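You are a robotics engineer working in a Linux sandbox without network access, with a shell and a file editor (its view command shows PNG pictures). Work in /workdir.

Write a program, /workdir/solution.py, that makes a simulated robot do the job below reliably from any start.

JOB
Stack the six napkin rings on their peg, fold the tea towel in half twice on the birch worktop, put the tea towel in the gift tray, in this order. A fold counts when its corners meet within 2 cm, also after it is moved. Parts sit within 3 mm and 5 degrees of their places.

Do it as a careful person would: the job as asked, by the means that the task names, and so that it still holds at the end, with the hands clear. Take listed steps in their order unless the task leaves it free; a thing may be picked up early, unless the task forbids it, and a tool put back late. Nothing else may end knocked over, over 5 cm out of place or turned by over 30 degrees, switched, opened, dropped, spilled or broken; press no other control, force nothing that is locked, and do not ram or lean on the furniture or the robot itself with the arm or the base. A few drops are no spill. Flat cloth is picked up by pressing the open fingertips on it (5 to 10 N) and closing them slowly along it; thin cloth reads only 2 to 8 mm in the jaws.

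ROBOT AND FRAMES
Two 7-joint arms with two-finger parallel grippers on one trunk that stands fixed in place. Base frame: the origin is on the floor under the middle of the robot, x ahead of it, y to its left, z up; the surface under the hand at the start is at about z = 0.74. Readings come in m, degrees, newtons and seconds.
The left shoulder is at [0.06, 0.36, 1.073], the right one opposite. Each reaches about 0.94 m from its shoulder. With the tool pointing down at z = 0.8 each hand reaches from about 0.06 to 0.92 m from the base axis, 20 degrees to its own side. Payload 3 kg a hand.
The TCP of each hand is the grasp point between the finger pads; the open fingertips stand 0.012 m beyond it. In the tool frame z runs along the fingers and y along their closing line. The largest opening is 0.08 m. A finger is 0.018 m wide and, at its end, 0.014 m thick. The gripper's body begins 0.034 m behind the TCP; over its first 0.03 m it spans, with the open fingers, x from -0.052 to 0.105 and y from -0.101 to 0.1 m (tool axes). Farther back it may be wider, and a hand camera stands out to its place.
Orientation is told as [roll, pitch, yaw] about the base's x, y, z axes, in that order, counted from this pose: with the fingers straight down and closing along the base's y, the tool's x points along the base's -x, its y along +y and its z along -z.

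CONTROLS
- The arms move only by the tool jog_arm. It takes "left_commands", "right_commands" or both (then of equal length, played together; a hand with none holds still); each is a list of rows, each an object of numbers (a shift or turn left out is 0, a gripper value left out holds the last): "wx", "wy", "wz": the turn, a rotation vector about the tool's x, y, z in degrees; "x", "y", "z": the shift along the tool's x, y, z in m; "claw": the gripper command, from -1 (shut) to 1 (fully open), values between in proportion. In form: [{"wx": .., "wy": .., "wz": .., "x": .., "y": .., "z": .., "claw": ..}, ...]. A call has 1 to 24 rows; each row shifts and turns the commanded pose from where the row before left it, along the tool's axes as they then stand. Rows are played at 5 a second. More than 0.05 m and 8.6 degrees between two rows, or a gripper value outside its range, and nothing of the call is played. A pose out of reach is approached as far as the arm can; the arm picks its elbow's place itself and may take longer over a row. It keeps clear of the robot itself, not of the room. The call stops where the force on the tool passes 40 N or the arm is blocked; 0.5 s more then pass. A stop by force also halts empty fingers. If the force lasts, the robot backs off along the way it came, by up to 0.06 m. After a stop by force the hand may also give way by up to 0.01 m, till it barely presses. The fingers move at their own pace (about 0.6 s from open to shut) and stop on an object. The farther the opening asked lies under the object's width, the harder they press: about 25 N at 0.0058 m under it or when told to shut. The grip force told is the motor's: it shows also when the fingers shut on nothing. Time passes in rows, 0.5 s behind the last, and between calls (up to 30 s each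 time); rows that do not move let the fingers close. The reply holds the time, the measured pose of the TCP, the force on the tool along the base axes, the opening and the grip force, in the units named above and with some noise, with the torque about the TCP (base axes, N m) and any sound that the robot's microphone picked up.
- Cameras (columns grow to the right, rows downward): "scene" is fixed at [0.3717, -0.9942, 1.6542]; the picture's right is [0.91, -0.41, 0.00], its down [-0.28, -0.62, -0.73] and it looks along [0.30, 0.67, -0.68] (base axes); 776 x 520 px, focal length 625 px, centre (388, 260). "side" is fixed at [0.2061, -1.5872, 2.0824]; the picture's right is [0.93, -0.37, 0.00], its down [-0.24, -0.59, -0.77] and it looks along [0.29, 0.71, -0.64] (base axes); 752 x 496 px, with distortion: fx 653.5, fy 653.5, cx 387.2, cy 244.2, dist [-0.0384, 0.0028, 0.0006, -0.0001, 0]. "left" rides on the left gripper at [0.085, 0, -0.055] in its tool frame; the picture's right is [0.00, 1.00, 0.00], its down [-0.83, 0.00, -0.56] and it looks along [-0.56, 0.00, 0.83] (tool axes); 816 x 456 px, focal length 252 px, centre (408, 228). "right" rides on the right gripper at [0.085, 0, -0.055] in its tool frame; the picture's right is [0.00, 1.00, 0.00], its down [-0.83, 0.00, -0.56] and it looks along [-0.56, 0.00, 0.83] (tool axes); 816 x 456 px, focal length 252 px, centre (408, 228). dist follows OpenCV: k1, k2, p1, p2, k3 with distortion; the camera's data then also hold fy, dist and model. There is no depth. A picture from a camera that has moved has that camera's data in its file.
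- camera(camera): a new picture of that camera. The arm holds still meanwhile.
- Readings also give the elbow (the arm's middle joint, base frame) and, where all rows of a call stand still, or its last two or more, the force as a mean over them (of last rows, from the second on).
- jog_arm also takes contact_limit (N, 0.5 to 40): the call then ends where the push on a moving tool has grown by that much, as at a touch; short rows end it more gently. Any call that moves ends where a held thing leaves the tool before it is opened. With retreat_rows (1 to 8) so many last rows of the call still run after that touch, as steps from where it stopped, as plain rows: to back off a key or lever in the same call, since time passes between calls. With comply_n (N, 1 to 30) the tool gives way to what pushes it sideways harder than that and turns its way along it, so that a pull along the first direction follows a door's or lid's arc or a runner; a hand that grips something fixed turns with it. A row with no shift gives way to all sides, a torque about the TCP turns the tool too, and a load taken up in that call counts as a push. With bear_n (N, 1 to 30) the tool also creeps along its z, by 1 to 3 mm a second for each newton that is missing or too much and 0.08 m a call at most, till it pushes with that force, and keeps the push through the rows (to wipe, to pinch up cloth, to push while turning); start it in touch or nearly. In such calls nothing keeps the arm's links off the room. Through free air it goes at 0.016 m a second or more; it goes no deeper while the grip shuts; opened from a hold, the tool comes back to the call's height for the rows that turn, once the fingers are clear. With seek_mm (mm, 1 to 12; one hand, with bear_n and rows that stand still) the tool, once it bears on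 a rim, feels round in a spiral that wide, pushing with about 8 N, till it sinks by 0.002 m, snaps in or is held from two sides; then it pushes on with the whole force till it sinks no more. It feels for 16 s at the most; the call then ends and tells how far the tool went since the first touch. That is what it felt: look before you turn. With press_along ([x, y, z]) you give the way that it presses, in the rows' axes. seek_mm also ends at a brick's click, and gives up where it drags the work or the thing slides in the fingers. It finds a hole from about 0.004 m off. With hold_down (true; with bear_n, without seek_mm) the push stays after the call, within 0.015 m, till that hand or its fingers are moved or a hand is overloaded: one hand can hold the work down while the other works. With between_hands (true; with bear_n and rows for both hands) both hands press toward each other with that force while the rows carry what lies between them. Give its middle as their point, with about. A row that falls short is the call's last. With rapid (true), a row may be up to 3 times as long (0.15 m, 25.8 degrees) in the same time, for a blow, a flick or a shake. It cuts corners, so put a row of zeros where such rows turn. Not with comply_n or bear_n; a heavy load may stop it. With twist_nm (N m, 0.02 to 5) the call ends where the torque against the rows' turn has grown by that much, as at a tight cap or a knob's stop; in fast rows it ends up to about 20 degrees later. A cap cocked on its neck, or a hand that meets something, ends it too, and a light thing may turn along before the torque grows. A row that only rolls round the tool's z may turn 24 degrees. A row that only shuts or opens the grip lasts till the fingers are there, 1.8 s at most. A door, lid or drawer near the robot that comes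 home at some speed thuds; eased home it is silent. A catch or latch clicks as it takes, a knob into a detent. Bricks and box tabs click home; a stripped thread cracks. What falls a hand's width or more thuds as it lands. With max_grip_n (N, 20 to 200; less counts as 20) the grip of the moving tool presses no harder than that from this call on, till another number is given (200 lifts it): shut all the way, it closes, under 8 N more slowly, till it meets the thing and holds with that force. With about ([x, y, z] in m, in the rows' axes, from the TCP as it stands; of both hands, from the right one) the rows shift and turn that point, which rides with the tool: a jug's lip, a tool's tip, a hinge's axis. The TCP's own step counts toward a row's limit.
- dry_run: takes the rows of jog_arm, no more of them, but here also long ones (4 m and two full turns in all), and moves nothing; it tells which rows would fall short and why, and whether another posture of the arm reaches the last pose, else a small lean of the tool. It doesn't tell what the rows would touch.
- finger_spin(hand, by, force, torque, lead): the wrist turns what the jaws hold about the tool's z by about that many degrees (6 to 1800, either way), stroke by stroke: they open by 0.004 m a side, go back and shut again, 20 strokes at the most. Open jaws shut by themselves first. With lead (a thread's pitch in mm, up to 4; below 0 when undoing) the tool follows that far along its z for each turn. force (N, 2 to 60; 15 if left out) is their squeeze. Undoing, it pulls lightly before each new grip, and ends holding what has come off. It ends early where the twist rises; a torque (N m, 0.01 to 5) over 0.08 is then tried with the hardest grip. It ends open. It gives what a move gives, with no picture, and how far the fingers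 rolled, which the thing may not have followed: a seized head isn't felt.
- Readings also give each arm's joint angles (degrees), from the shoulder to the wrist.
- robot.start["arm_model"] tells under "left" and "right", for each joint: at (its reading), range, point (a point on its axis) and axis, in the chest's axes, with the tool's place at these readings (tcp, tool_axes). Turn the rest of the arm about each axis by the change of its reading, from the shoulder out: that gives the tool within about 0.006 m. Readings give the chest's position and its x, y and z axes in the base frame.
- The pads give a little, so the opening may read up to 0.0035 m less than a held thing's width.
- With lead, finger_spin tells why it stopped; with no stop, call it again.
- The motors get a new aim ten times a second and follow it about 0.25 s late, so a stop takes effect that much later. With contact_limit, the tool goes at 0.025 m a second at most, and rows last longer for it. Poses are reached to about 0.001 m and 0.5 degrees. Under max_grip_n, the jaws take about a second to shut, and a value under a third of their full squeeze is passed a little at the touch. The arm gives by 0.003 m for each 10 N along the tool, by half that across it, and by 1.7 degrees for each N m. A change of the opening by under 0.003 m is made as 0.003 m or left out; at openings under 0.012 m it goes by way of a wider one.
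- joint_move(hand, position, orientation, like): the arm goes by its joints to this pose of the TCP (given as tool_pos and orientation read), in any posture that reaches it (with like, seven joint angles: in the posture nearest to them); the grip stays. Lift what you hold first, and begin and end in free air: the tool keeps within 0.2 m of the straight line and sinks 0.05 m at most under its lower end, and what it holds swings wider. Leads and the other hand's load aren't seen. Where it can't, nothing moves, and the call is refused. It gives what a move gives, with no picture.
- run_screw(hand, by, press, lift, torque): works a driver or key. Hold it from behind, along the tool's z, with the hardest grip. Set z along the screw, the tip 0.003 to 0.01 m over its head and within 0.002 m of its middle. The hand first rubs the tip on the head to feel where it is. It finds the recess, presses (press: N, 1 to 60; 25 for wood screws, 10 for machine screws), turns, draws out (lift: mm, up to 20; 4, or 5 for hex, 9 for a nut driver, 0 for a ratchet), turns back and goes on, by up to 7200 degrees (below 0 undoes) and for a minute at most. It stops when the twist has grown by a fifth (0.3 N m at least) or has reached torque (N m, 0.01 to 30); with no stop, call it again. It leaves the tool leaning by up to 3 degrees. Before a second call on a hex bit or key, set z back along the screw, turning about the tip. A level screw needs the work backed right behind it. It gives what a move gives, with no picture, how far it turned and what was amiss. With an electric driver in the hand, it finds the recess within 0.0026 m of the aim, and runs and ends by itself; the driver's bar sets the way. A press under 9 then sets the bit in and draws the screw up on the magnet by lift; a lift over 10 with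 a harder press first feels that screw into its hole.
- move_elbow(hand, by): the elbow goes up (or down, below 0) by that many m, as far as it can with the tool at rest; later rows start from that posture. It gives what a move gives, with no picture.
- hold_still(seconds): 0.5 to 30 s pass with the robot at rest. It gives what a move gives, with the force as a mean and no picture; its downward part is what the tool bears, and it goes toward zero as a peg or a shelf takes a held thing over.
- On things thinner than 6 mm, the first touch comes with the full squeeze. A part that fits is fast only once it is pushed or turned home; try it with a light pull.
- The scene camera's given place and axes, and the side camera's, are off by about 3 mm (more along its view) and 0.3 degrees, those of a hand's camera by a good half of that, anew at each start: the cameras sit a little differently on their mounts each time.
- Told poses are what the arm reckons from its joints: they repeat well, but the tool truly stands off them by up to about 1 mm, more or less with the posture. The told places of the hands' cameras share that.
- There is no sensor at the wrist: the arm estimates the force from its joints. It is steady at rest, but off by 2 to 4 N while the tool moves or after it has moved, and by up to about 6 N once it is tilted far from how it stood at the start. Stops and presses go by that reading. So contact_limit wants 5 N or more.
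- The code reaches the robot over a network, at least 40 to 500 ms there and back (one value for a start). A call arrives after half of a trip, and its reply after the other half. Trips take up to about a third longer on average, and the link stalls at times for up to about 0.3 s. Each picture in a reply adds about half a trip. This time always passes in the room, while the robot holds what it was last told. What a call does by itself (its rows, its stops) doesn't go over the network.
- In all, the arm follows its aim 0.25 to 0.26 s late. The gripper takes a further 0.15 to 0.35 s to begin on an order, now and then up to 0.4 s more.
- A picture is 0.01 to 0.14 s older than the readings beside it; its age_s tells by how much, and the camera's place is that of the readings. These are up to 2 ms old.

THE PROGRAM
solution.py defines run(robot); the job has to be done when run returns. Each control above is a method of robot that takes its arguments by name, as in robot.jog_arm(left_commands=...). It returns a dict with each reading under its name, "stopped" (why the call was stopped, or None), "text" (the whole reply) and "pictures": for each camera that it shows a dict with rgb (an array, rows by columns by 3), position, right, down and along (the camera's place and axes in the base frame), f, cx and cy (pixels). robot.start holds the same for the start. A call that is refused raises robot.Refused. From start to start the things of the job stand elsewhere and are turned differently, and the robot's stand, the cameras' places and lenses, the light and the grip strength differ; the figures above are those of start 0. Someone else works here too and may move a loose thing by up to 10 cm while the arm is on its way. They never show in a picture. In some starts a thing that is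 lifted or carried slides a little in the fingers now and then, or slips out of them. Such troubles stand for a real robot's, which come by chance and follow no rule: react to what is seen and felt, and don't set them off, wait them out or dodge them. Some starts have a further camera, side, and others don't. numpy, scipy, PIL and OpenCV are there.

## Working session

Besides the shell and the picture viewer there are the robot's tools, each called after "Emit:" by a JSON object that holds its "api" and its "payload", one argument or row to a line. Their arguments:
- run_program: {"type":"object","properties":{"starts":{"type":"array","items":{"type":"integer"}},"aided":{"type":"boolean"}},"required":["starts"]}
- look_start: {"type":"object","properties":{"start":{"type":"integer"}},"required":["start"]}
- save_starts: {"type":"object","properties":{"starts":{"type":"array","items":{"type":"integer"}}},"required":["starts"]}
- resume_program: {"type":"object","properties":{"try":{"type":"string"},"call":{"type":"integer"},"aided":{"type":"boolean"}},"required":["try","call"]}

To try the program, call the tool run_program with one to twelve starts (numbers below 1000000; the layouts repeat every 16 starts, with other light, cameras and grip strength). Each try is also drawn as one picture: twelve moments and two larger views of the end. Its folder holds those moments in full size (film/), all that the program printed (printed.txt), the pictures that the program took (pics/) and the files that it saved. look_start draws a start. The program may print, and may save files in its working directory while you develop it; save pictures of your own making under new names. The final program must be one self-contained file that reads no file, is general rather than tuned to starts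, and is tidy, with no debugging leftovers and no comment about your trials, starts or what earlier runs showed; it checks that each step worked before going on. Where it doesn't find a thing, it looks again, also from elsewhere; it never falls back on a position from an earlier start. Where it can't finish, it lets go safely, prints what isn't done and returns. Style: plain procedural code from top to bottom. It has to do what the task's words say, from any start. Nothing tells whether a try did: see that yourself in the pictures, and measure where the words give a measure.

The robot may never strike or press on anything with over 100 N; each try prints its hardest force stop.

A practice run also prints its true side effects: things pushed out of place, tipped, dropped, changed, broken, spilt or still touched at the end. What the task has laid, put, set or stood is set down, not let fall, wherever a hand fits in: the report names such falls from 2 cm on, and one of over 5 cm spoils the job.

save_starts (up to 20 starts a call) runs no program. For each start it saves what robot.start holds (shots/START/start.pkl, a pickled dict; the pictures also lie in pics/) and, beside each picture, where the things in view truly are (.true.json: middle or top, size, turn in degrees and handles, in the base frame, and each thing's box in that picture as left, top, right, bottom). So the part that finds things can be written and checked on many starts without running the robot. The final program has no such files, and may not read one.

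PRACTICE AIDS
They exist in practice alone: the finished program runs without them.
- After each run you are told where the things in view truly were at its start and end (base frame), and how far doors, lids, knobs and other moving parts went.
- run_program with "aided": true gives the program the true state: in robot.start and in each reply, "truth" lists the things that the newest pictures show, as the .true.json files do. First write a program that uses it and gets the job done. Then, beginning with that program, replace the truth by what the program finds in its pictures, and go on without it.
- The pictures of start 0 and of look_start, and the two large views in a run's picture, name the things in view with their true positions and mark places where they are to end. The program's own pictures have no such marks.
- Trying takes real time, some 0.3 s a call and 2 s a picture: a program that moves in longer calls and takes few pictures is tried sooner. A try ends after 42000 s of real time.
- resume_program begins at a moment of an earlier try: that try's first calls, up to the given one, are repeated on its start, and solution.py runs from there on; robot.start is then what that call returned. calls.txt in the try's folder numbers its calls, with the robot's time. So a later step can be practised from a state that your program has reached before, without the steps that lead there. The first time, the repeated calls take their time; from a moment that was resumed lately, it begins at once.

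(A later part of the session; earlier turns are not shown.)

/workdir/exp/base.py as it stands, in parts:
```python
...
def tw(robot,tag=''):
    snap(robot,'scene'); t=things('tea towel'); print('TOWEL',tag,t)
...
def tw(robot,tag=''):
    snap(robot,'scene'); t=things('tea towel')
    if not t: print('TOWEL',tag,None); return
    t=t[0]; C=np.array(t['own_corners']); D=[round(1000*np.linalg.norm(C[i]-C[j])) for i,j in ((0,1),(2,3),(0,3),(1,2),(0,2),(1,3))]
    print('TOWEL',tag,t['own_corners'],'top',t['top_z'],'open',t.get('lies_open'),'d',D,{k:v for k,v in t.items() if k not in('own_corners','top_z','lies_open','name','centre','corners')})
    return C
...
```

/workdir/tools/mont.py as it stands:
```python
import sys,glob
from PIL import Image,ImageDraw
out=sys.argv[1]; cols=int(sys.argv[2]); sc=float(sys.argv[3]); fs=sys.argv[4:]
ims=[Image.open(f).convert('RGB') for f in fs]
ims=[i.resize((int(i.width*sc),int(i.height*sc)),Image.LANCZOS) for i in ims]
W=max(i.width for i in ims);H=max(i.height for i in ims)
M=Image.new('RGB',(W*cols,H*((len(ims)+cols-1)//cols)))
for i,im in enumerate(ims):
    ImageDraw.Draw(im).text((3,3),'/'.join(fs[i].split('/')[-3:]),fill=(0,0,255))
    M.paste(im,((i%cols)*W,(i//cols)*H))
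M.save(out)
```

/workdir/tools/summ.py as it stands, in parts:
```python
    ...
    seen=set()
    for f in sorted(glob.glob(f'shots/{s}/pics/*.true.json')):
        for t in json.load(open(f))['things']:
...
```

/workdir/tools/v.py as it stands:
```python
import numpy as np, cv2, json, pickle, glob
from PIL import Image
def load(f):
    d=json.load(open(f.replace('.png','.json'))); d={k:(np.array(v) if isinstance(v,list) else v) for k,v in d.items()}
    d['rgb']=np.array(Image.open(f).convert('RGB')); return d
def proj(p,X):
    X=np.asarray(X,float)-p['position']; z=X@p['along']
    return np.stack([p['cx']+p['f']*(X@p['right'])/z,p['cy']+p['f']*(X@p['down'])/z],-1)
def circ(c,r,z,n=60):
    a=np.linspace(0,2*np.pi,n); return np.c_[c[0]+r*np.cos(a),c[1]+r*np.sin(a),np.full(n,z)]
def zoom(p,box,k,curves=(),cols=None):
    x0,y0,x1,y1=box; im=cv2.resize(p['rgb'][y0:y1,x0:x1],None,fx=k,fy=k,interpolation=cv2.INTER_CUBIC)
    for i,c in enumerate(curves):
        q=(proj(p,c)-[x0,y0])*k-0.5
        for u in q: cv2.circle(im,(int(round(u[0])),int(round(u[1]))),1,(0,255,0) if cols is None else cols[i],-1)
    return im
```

View /workdir/view/m_scene_0.png

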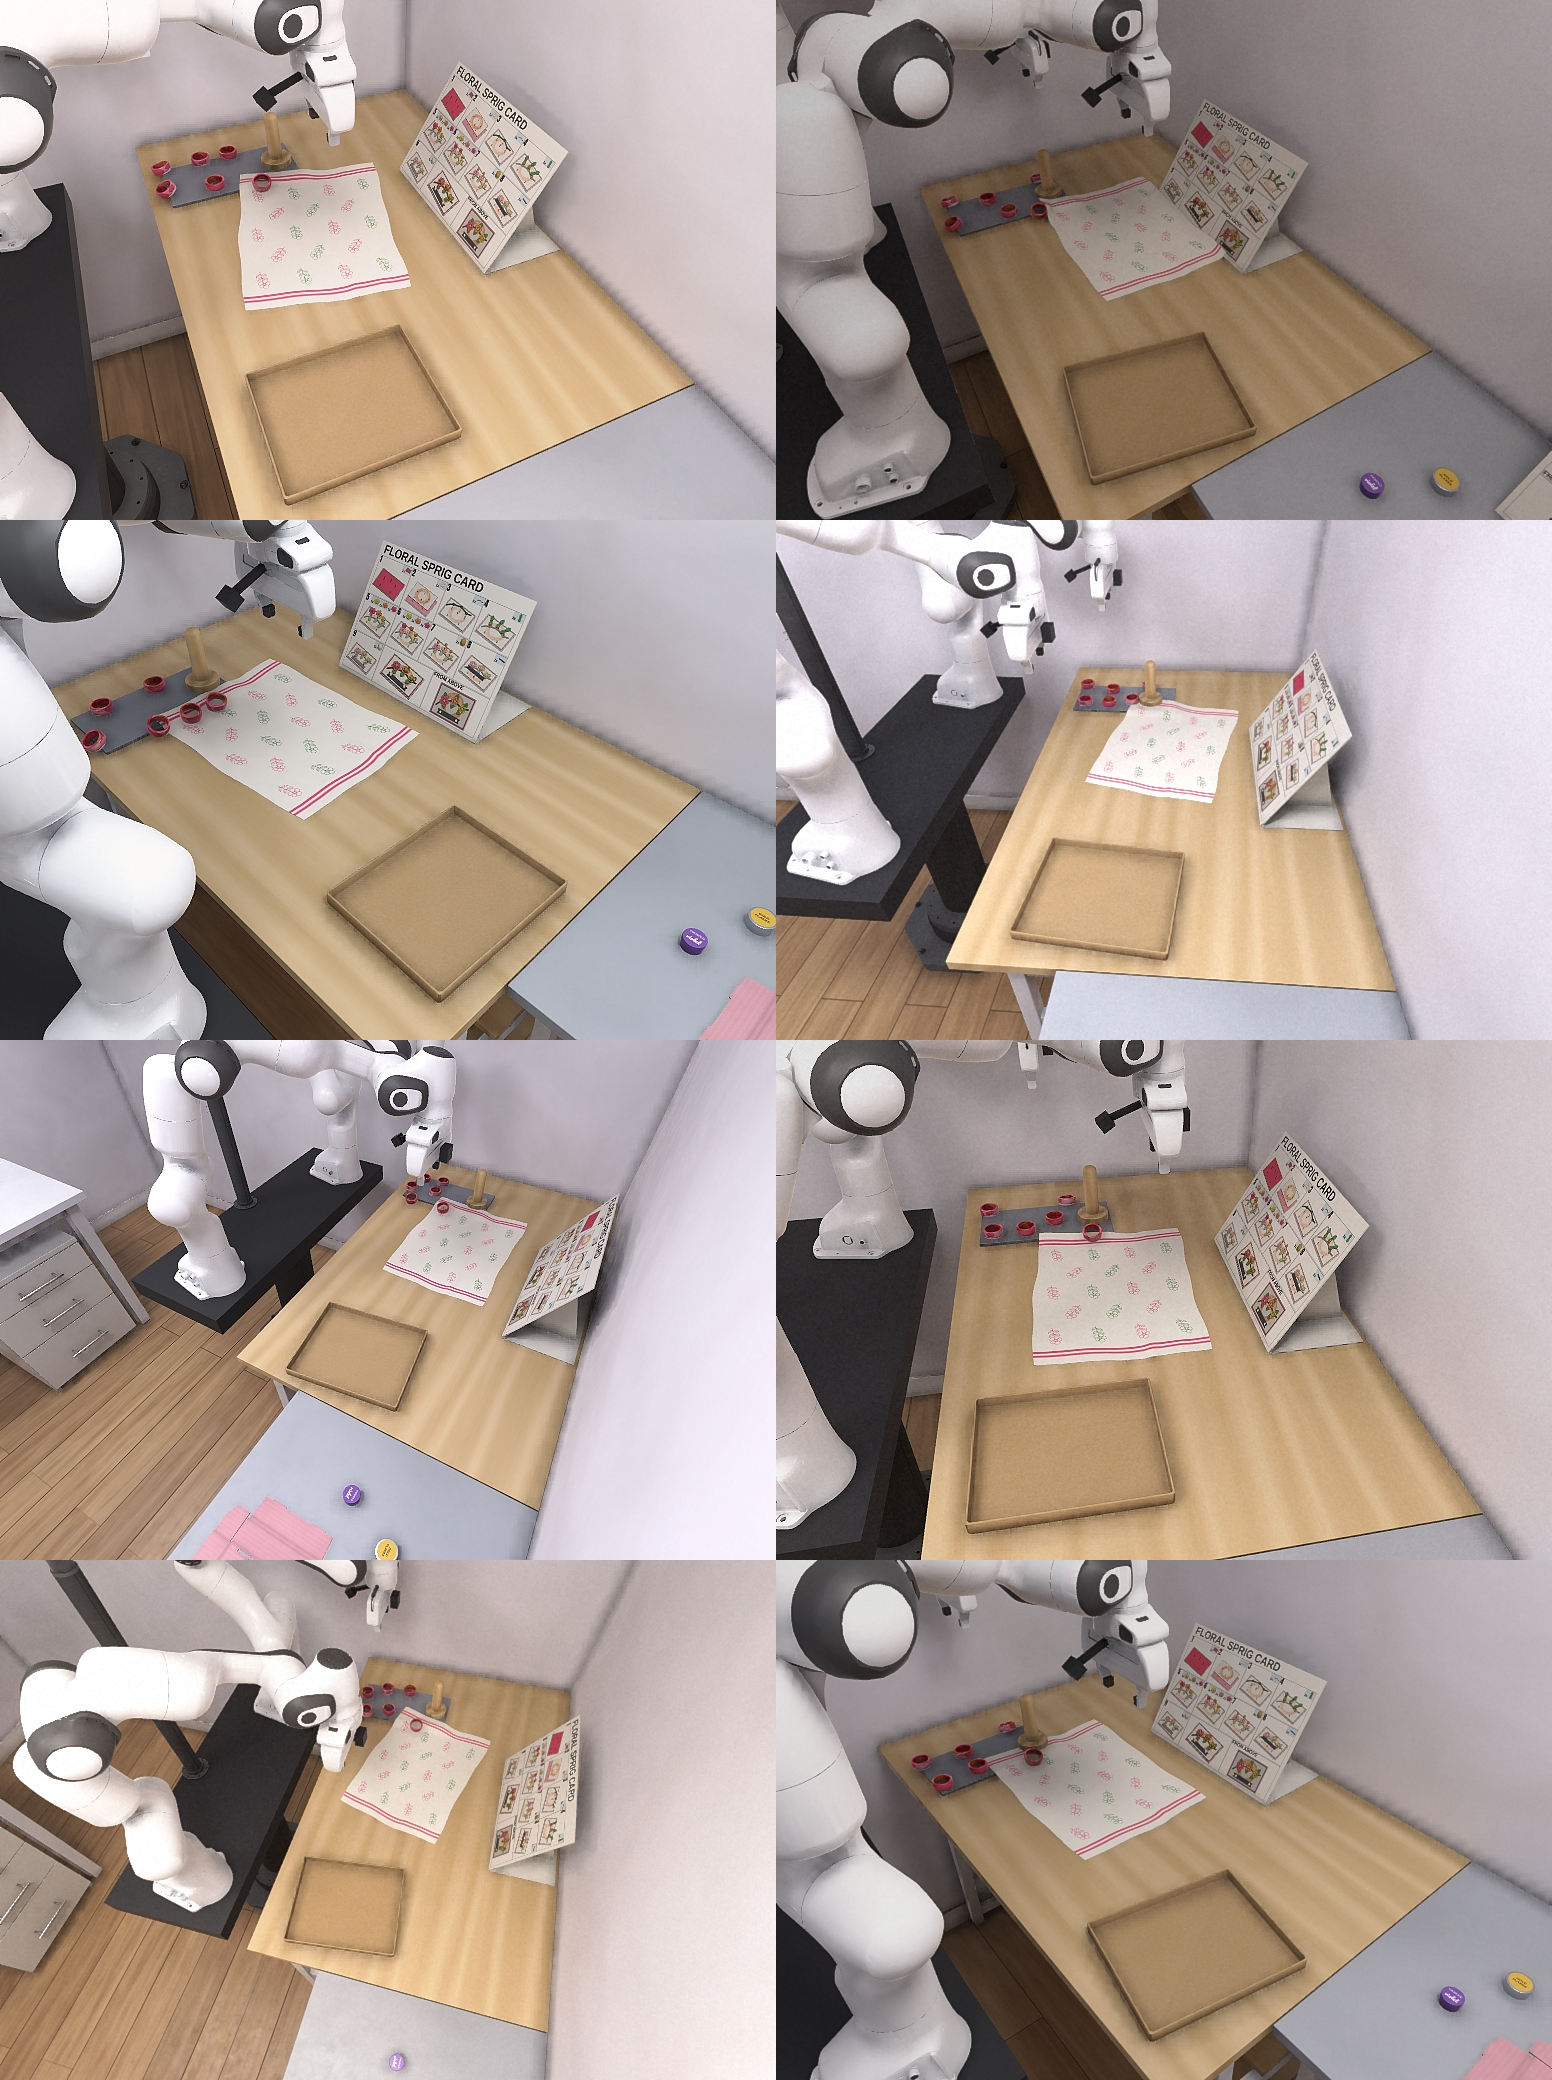

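View /workdir/view/m_left_0.png

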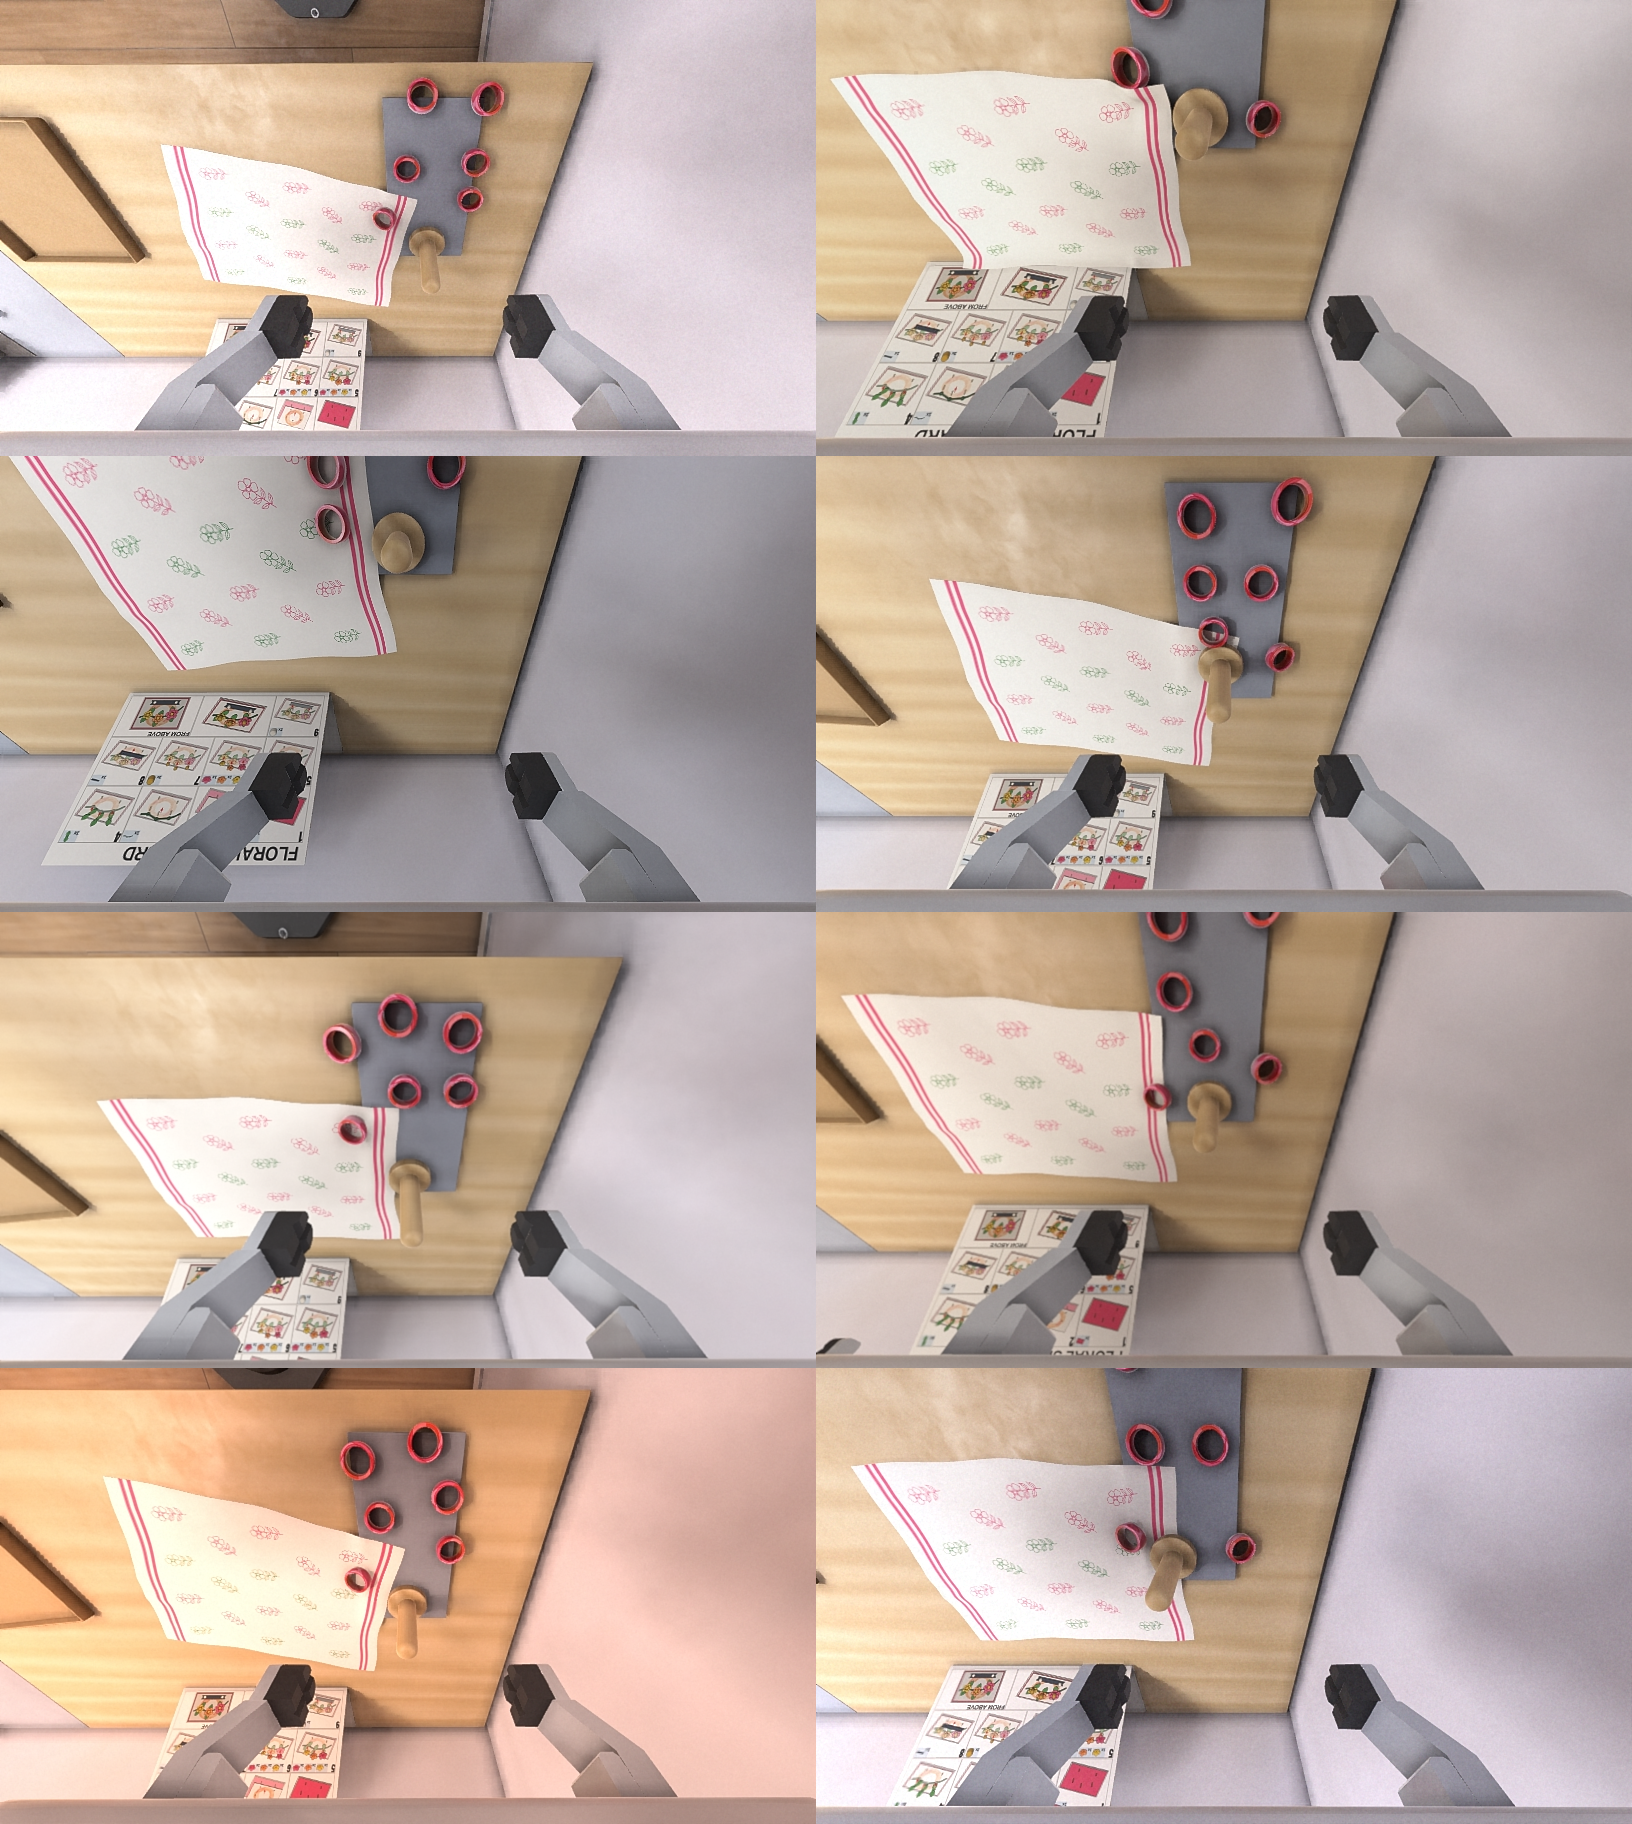

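```bash
cd /workdir; cat shots/3/pics/000_left.true.json | head -c 2500; echo; ls runs/002_start0 runs/002_start0/pics | head -60; cat runs/002_start0/calls.txt | head -40; cat exp/e1.py
```

```text
{"time_s": 0.0, "things": [{"name": "napkin ring", "centre": [0.427, 0.313, 0.758], "size": [0.046, 0.046, 0.018], "yaw": 89.0, "tilt": 0, "foot_top_z": [0.749, 0.767], "box": [361, 37, 400, 83]}, {"name": "napkin ring", "centre": [0.413, 0.426, 0.758], "size": [0.046, 0.046, 0.018], "yaw": -155.0, "tilt": 1, "foot_top_z": [0.749, 0.767], "box": [455, 21, 497, 70]}, {"name": "napkin ring", "centre": [0.504, 0.313, 0.758], "size": [0.046, 0.046, 0.018], "yaw": -130.0, "tilt": 0, "foot_top_z": [0.749, 0.767], "box": [367, 108, 401, 146]}, {"name": "napkin ring", "centre": [0.504, 0.397, 0.758], "size": [0.046, 0.046, 0.018], "yaw": -60.0, "tilt": 0, "foot_top_z": [0.749, 0.767], "box": [428, 108, 462, 146]}, {"name": "napkin ring", "centre": [0.576, 0.329, 0.759], "size": [0.046, 0.046, 0.018], "yaw": 26.0, "tilt": 3, "foot_top_z": [0.748, 0.77], "box": [382, 160, 412, 192]}, {"name": "napkin ring", "centre": [0.621, 0.438, 0.757], "size": [0.046, 0.046, 0.018], "yaw": -83.0, "tilt": 23, "foot_top_z": [0.739, 0.775], "box": [449, 187, 479, 216]}, {"name": "tea towel", "centre": [0.707, 0.111, 0.742], "corners": [[0.501, -0.08, 0.741], [0.832, -0.143, 0.741], [0.919, 0.31, 0.741], [0.589, 0.371, 0.75]], "top_z": 0.751, "own_corners": [[0.919, 0.31, 0.741], [0.589, 0.371, 0.75], [0.501, -0.08, 0.741], [0.832, -0.143, 0.741]], "lies_open": 1.0, "box": [113, 123, 423, 310]}, {"name": "birch worktop", "top": [0.748, -0.01, 0.74], "size": [1.18, 0.78], "yaw": -90.0}, {"name": "gift tray", "top": [0.612, -0.445, 0.744], "size": [0.242, 0.292], "yaw": -95.0}, {"name": "wooden peg", "centre":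 [0.636, 0.339, 0.82], "size": [0.076, 0.076, 0.139], "yaw": -84.0, "tilt": 1, "foot_top_z": [0.75, 0.89], "box": [382, 187, 427, 268]}, {"name": "ring board", "centre": [0.553, 0.355, 0.744], "size": [0.16, 0.32, 0.009], "yaw": -90.0, "tilt": 0, "foot_top_z": [0.74, 0.749], "box": [348, 26, 483, 242]}]}
runs/002_start0:
calls.txt
film
film.png
pics
printed.txt
solution.py

runs/002_start0/pics:
000_left.json
000_left.png
000_right.json
000_right.png
000_scene.json
000_scene.png
000_side.json
000_side.png
002_left.json
002_left.png
004_left.json
004_left.png
007_left.json
007_left.png
009_left.json
009_left.png
013_left.json
013_left.png
015_right.json
015_right.png
018_left.json
018_left.png
019_right.json
019_right.png
021_left.json
021_left.png
022_right.json
022_right.png
024_left.json
024_left.png
025_right.json
025_right.png
1 1.6 s jog_arm
2 1.8 s camera
3 3.3 s jog_arm
4 3.5 s camera
5 5.0 s jog_arm
6 5.2 s camera
7 7.4 s jog_arm
8 7.5 s camera
9 9.3 s jog_arm
10 10.9 s jog_arm
11 11.1 s camera
12 13.6 s jog_arm
13 13.8 s camera
14 18.0 s jog_arm
15 18.1 s camera
16 18.4 s camera
17 19.7 s jog_arm
18 19.9 s camera
19 20.1 s camera
20 21.7 s jog_arm
21 21.8 s camera
22 22.0 s camera
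def run(robot):
    import os
    print(os.getcwd(), os.listdir('.'))
    note(robot.start)
    print(type(S['truth']), str(S['truth'])[:600])
    rings=things('napkin ring'); peg=things('wooden peg')[0]
    t0=time.time()
    r=go(robot,'left',[0.55,0.33,0.98],ori())
    print(r['text']); print(r.keys(), r['pictures'].keys(), time.time()-t0)
    r=robot.camera(camera='left'); print(r['text'],r.keys())
    c=np.array(rings[2]['centre']); pg=np.array(peg['centre'])
    go(robot,'left',[c[0],c[1],0.83]); show('above','left'); snap(robot,'left')
    go(robot,'left',[c[0],c[1],0.766],step=0.02); show('at','left'); snap(robot,'left')
    jog(robot,'left',[dict(claw=-1)]); show('grip','left'); snap(robot,'left')
    go(robot,'left',[c[0],c[1],0.93]); show('up','left')
    go(robot,'left',[pg[0],pg[1],0.93]); show('over','left'); snap(robot,'left')
    go(robot,'right',[pg[0]+0.03,0.10,0.93],ori(60,0,0)); show('r','right');snap(robot,'right')
    r=go(robot,'left',[pg[0],pg[1],0.84],step=0.01,contact_limit=6); show('down','left'); print(r['text']); snap(robot,'left');snap(robot,'right')
    jog(robot,'left',[dict(claw=0.6)]); show('open','left'); print(S['r']['text']);snap(robot,'left');snap(robot,'right')
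    go(robot,'left',[pg[0],pg[1],0.98]); snap(robot,'left');snap(robot,'right')
    print(things('napkin ring'))
```

```bash
cd /workdir; python3 tools/mont.py view/a.png 2 1.0 runs/002_start0/pics/004_left.png runs/002_start0/pics/009_left.png runs/002_start0/pics/013_left.png runs/002_start0/pics/015_right.png runs/002_start0/pics/018_left.png runs/002_start0/pics/024_left.png; cat runs/002_start0/pics/013_left.json
```

```text
{"position": [0.5855, 0.3554, 0.9844], "right": [0.0002, 1.0, -0.0001], "down": [0.8269, -0.0, 0.5624], "along": [0.5624, -0.0001, -0.8269], "f": 252.0, "cx": 408.0, "cy": 228.0, "age_s": 0.119}
```

View /workdir/view/a.png

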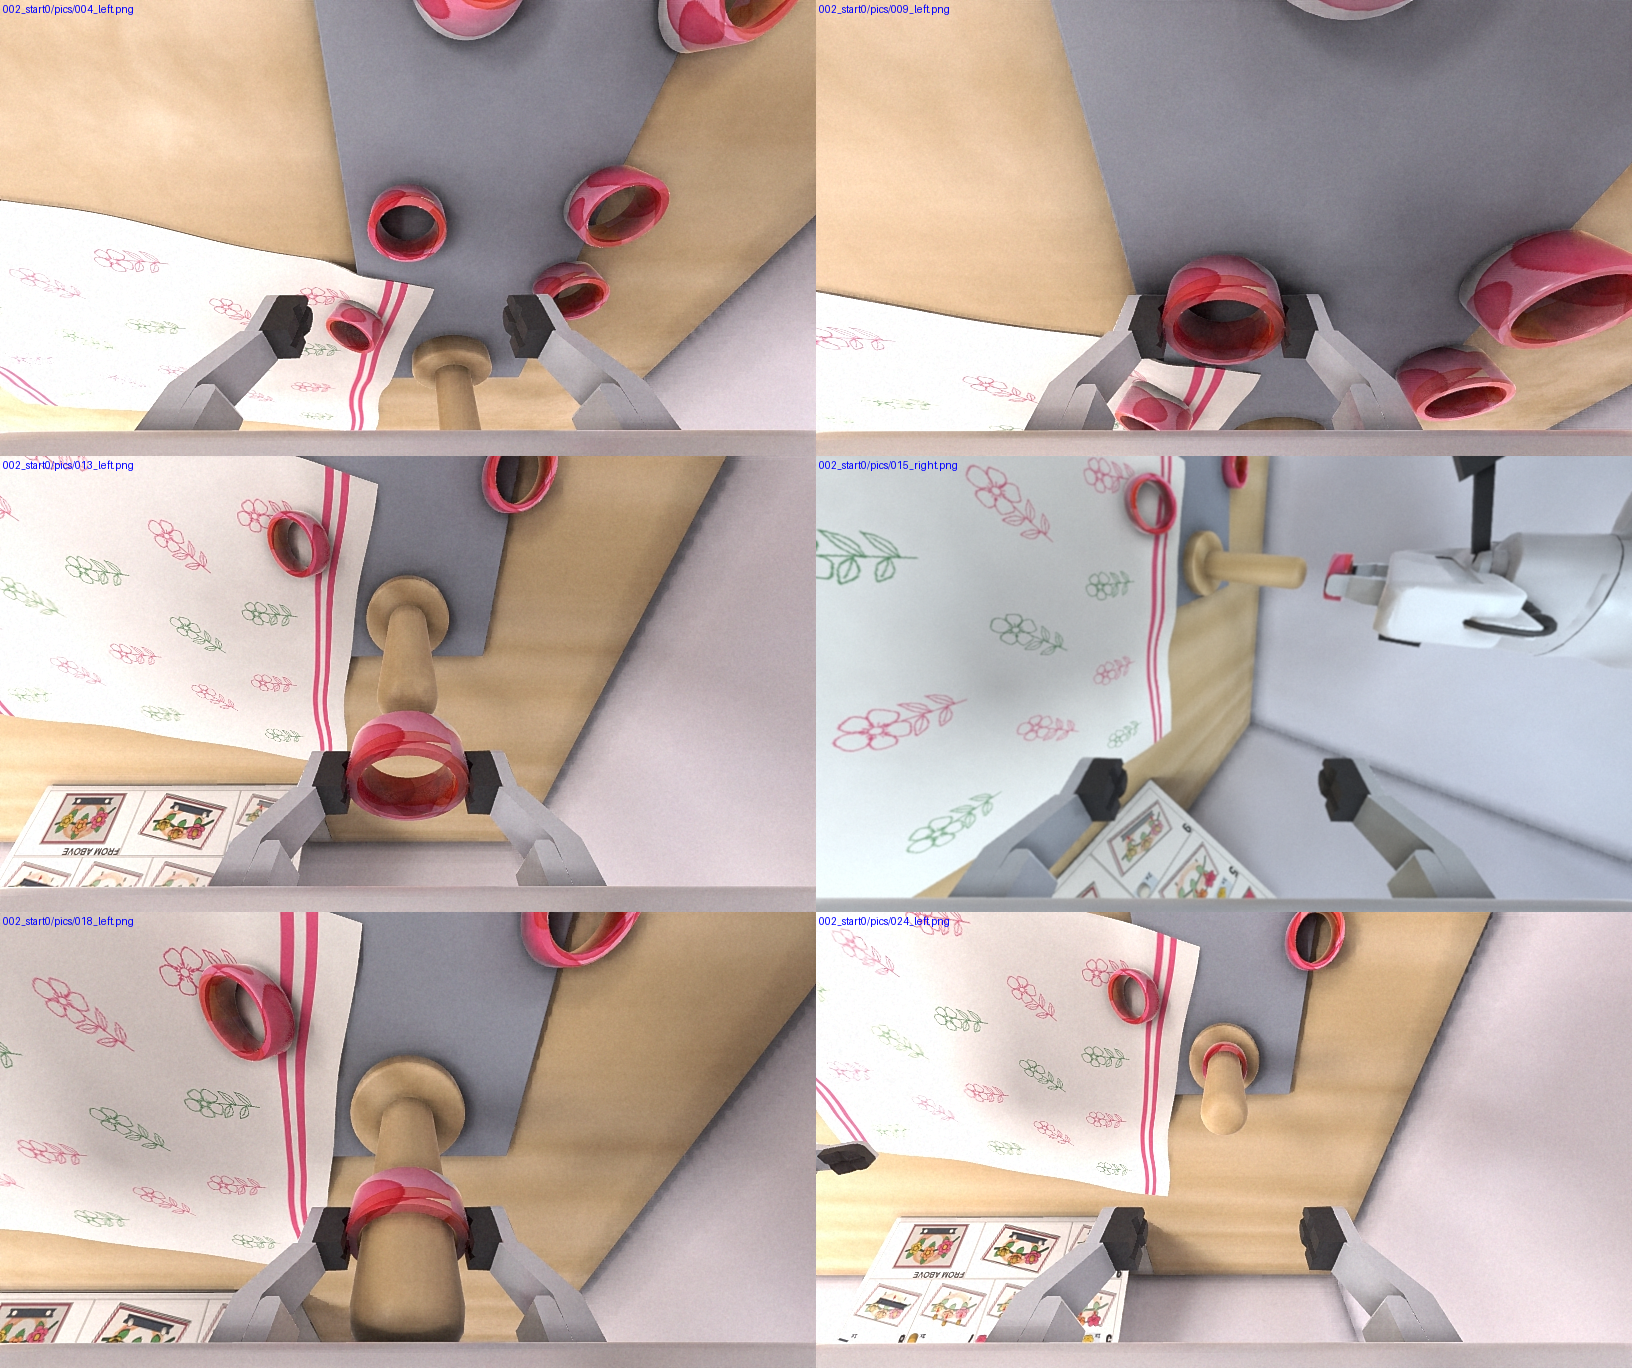

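```bash
cd /workdir; cat > tools/col.py <<'E'
import sys; sys.path.insert(0,'tools')
from v import *
import matplotlib; matplotlib.use('Agg'); import matplotlib.pyplot as plt
fig,ax=plt.subplots(2,2,figsize=(15,13))
def rz(a):
    a=np.radians(a); return np.array([[np.cos(a),-np.sin(a)],[np.sin(a),np.cos(a)]])
rng=np.random.default_rng(0)
for s in range(32):
  allth={}
  for f in glob.glob(f'shots/{s}/pics/*.true.json'):
    for t in json.load(open(f))['things']: allth[(t['name'],str(t.get('centre',t.get('top'))))]=t
  th=list(allth.values())
  g=lambda n:[t for t in th if t['name']==n]
  for cam in ('left','right'):
    p=load(f'shots/{s}/pics/000_{cam}.png'); L=np.log(cv2.GaussianBlur(p['rgb'].astype(np.float32),(0,0),1)+4)
    def smp(X):
        q=proj(p,X); ok=(q[:,0]>2)&(q[:,0]<812)&(q[:,1]>2)&(q[:,1]<290)&((X-p['position'])@p['along']>0); q=q[ok].astype(int); return L[q[:,1],q[:,0]]
    T=g('birch worktop')[0]['top']; tw=np.array(g('tea towel')[0]['corners']); tr=g('gift tray')[0]; b=g('ring board')[0]['centre']
    X=np.c_[rng.uniform(T[0]-.37,T[0]+.18,3000),rng.uniform(T[1]-.55,T[1]+.57,3000),np.full(3000,.74)]
    intw=np.array([cv2.pointPolygonTest(tw[:,:2].astype(np.float32),(float(x),float(y)),True) for x,y,_ in X])
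    intr=np.abs((X[:,:2]-tr['top'][:2])@rz(tr['yaw']))-[.121,.146]
    inb=np.abs(X[:,:2]-b[:2])-[.16,.08]
    dr=np.min([np.linalg.norm(X[:,:2]-t['centre'][:2],axis=1) for t in g('napkin ring')+g('wooden peg')],0)
    C={'wood':smp(X[(intw<-.03)&(intr.max(1)>.04)&(inb.max(1)>.06)]),'towel':smp(X[(intw>.03)&(dr>.06)]),'tray':smp(X[intr.max(1)<-.02]),'board':smp(X[(intw<-.02)&(inb.max(1)<-.01)&(dr>.04)])}
    C['ring']=np.vstack([smp(circ(t['centre'],.0205,.765,20)) for t in g('napkin ring') if t['tilt']<4]+[np.zeros((0,3))])
    palm=np.median(L[446:455,200:616].reshape(-1,3),0); wood=np.median(C['wood'],0)
    for j,ref in enumerate((palm,wood)):
        for k,c in zip(C,('orange','c','brown','gray','r')):
            v=(C[k]-ref)[:25]
            ax[j,0].scatter(v[:,0]-v[:,1],v[:,2]-v[:,1],s=3,c=c); ax[j,1].scatter(v[:,1],v[:,2]-v[:,0],s=3,c=c)
for a in ax.ravel(): a.grid()
ax[0,0].set_xlim(-.4,1.2);ax[1,0].set_xlim(-.5,1.1)
plt.tight_layout(); plt.savefig('view/a.png',dpi=90)
E
python3 tools/col.py
```

```text
Traceback (most recent call last):
  File "/workdir/tools/col.py", line 3, in <module>
    import matplotlib; matplotlib.use('Agg'); import matplotlib.pyplot as plt
    ^^^^^^^^^^^^^^^^^
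ModuleNotFoundError: No module named 'matplotlib'
```

```bash
cd /workdir; python3 - <<'E'
s=open('tools/col.py').read()
s=s.replace("import matplotlib; matplotlib.use('Agg'); import matplotlib.pyplot as plt\nfig,ax=plt.subplots(2,2,figsize=(15,13))","""IM=np.full((1200,1400,3),255,np.uint8)
COL={'orange':(255,165,0),'c':(0,200,200),'brown':(120,60,0),'gray':(90,90,90),'r':(255,0,0)}
LIM=[(-.5,1.25,-.9,.9),(-2,.75,-1.25,1.0)]
def sc(j,i,x,y,c,r=1):
    a,b,cc,d=LIM[i]
    for u,v in zip(x,y):
        if a<u<b and cc<v<d: cv2.circle(IM,(int(i*700+(u-a)/(b-a)*700),int(j*600+(d-v)/(d-cc)*600)),r,c,-1)
for j in range(2):
  for i in range(2):
    a,b,cc,d=LIM[i]
    for t in np.arange(-2,2,.25):
        k=(0,0,0) if abs(t)<1e-6 else (200,200,200)
        sc(j,i,np.full(300,t),np.linspace(cc,d,300),k,0); sc(j,i,np.linspace(a,b,300),np.full(300,t),k,0)
""")
s=s.replace("ax[j,0].scatter(v[:,0]-v[:,1],v[:,2]-v[:,1],s=3,c=c); ax[j,1].scatter(v[:,1],v[:,2]-v[:,0],s=3,c=c)","sc(j,0,v[:,0]-v[:,1],v[:,2]-v[:,1],COL[c]); sc(j,1,v[:,1],v[:,2]-v[:,0],COL[c])")
s=s[:s.index("for a in ax.ravel()")]+"Image.fromarray(IM).save('view/a.png')\n"
open('tools/col.py','w').write(s)
E
python3 tools/col.py 2>&1 | tail -3
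```

```text
(no output)
```

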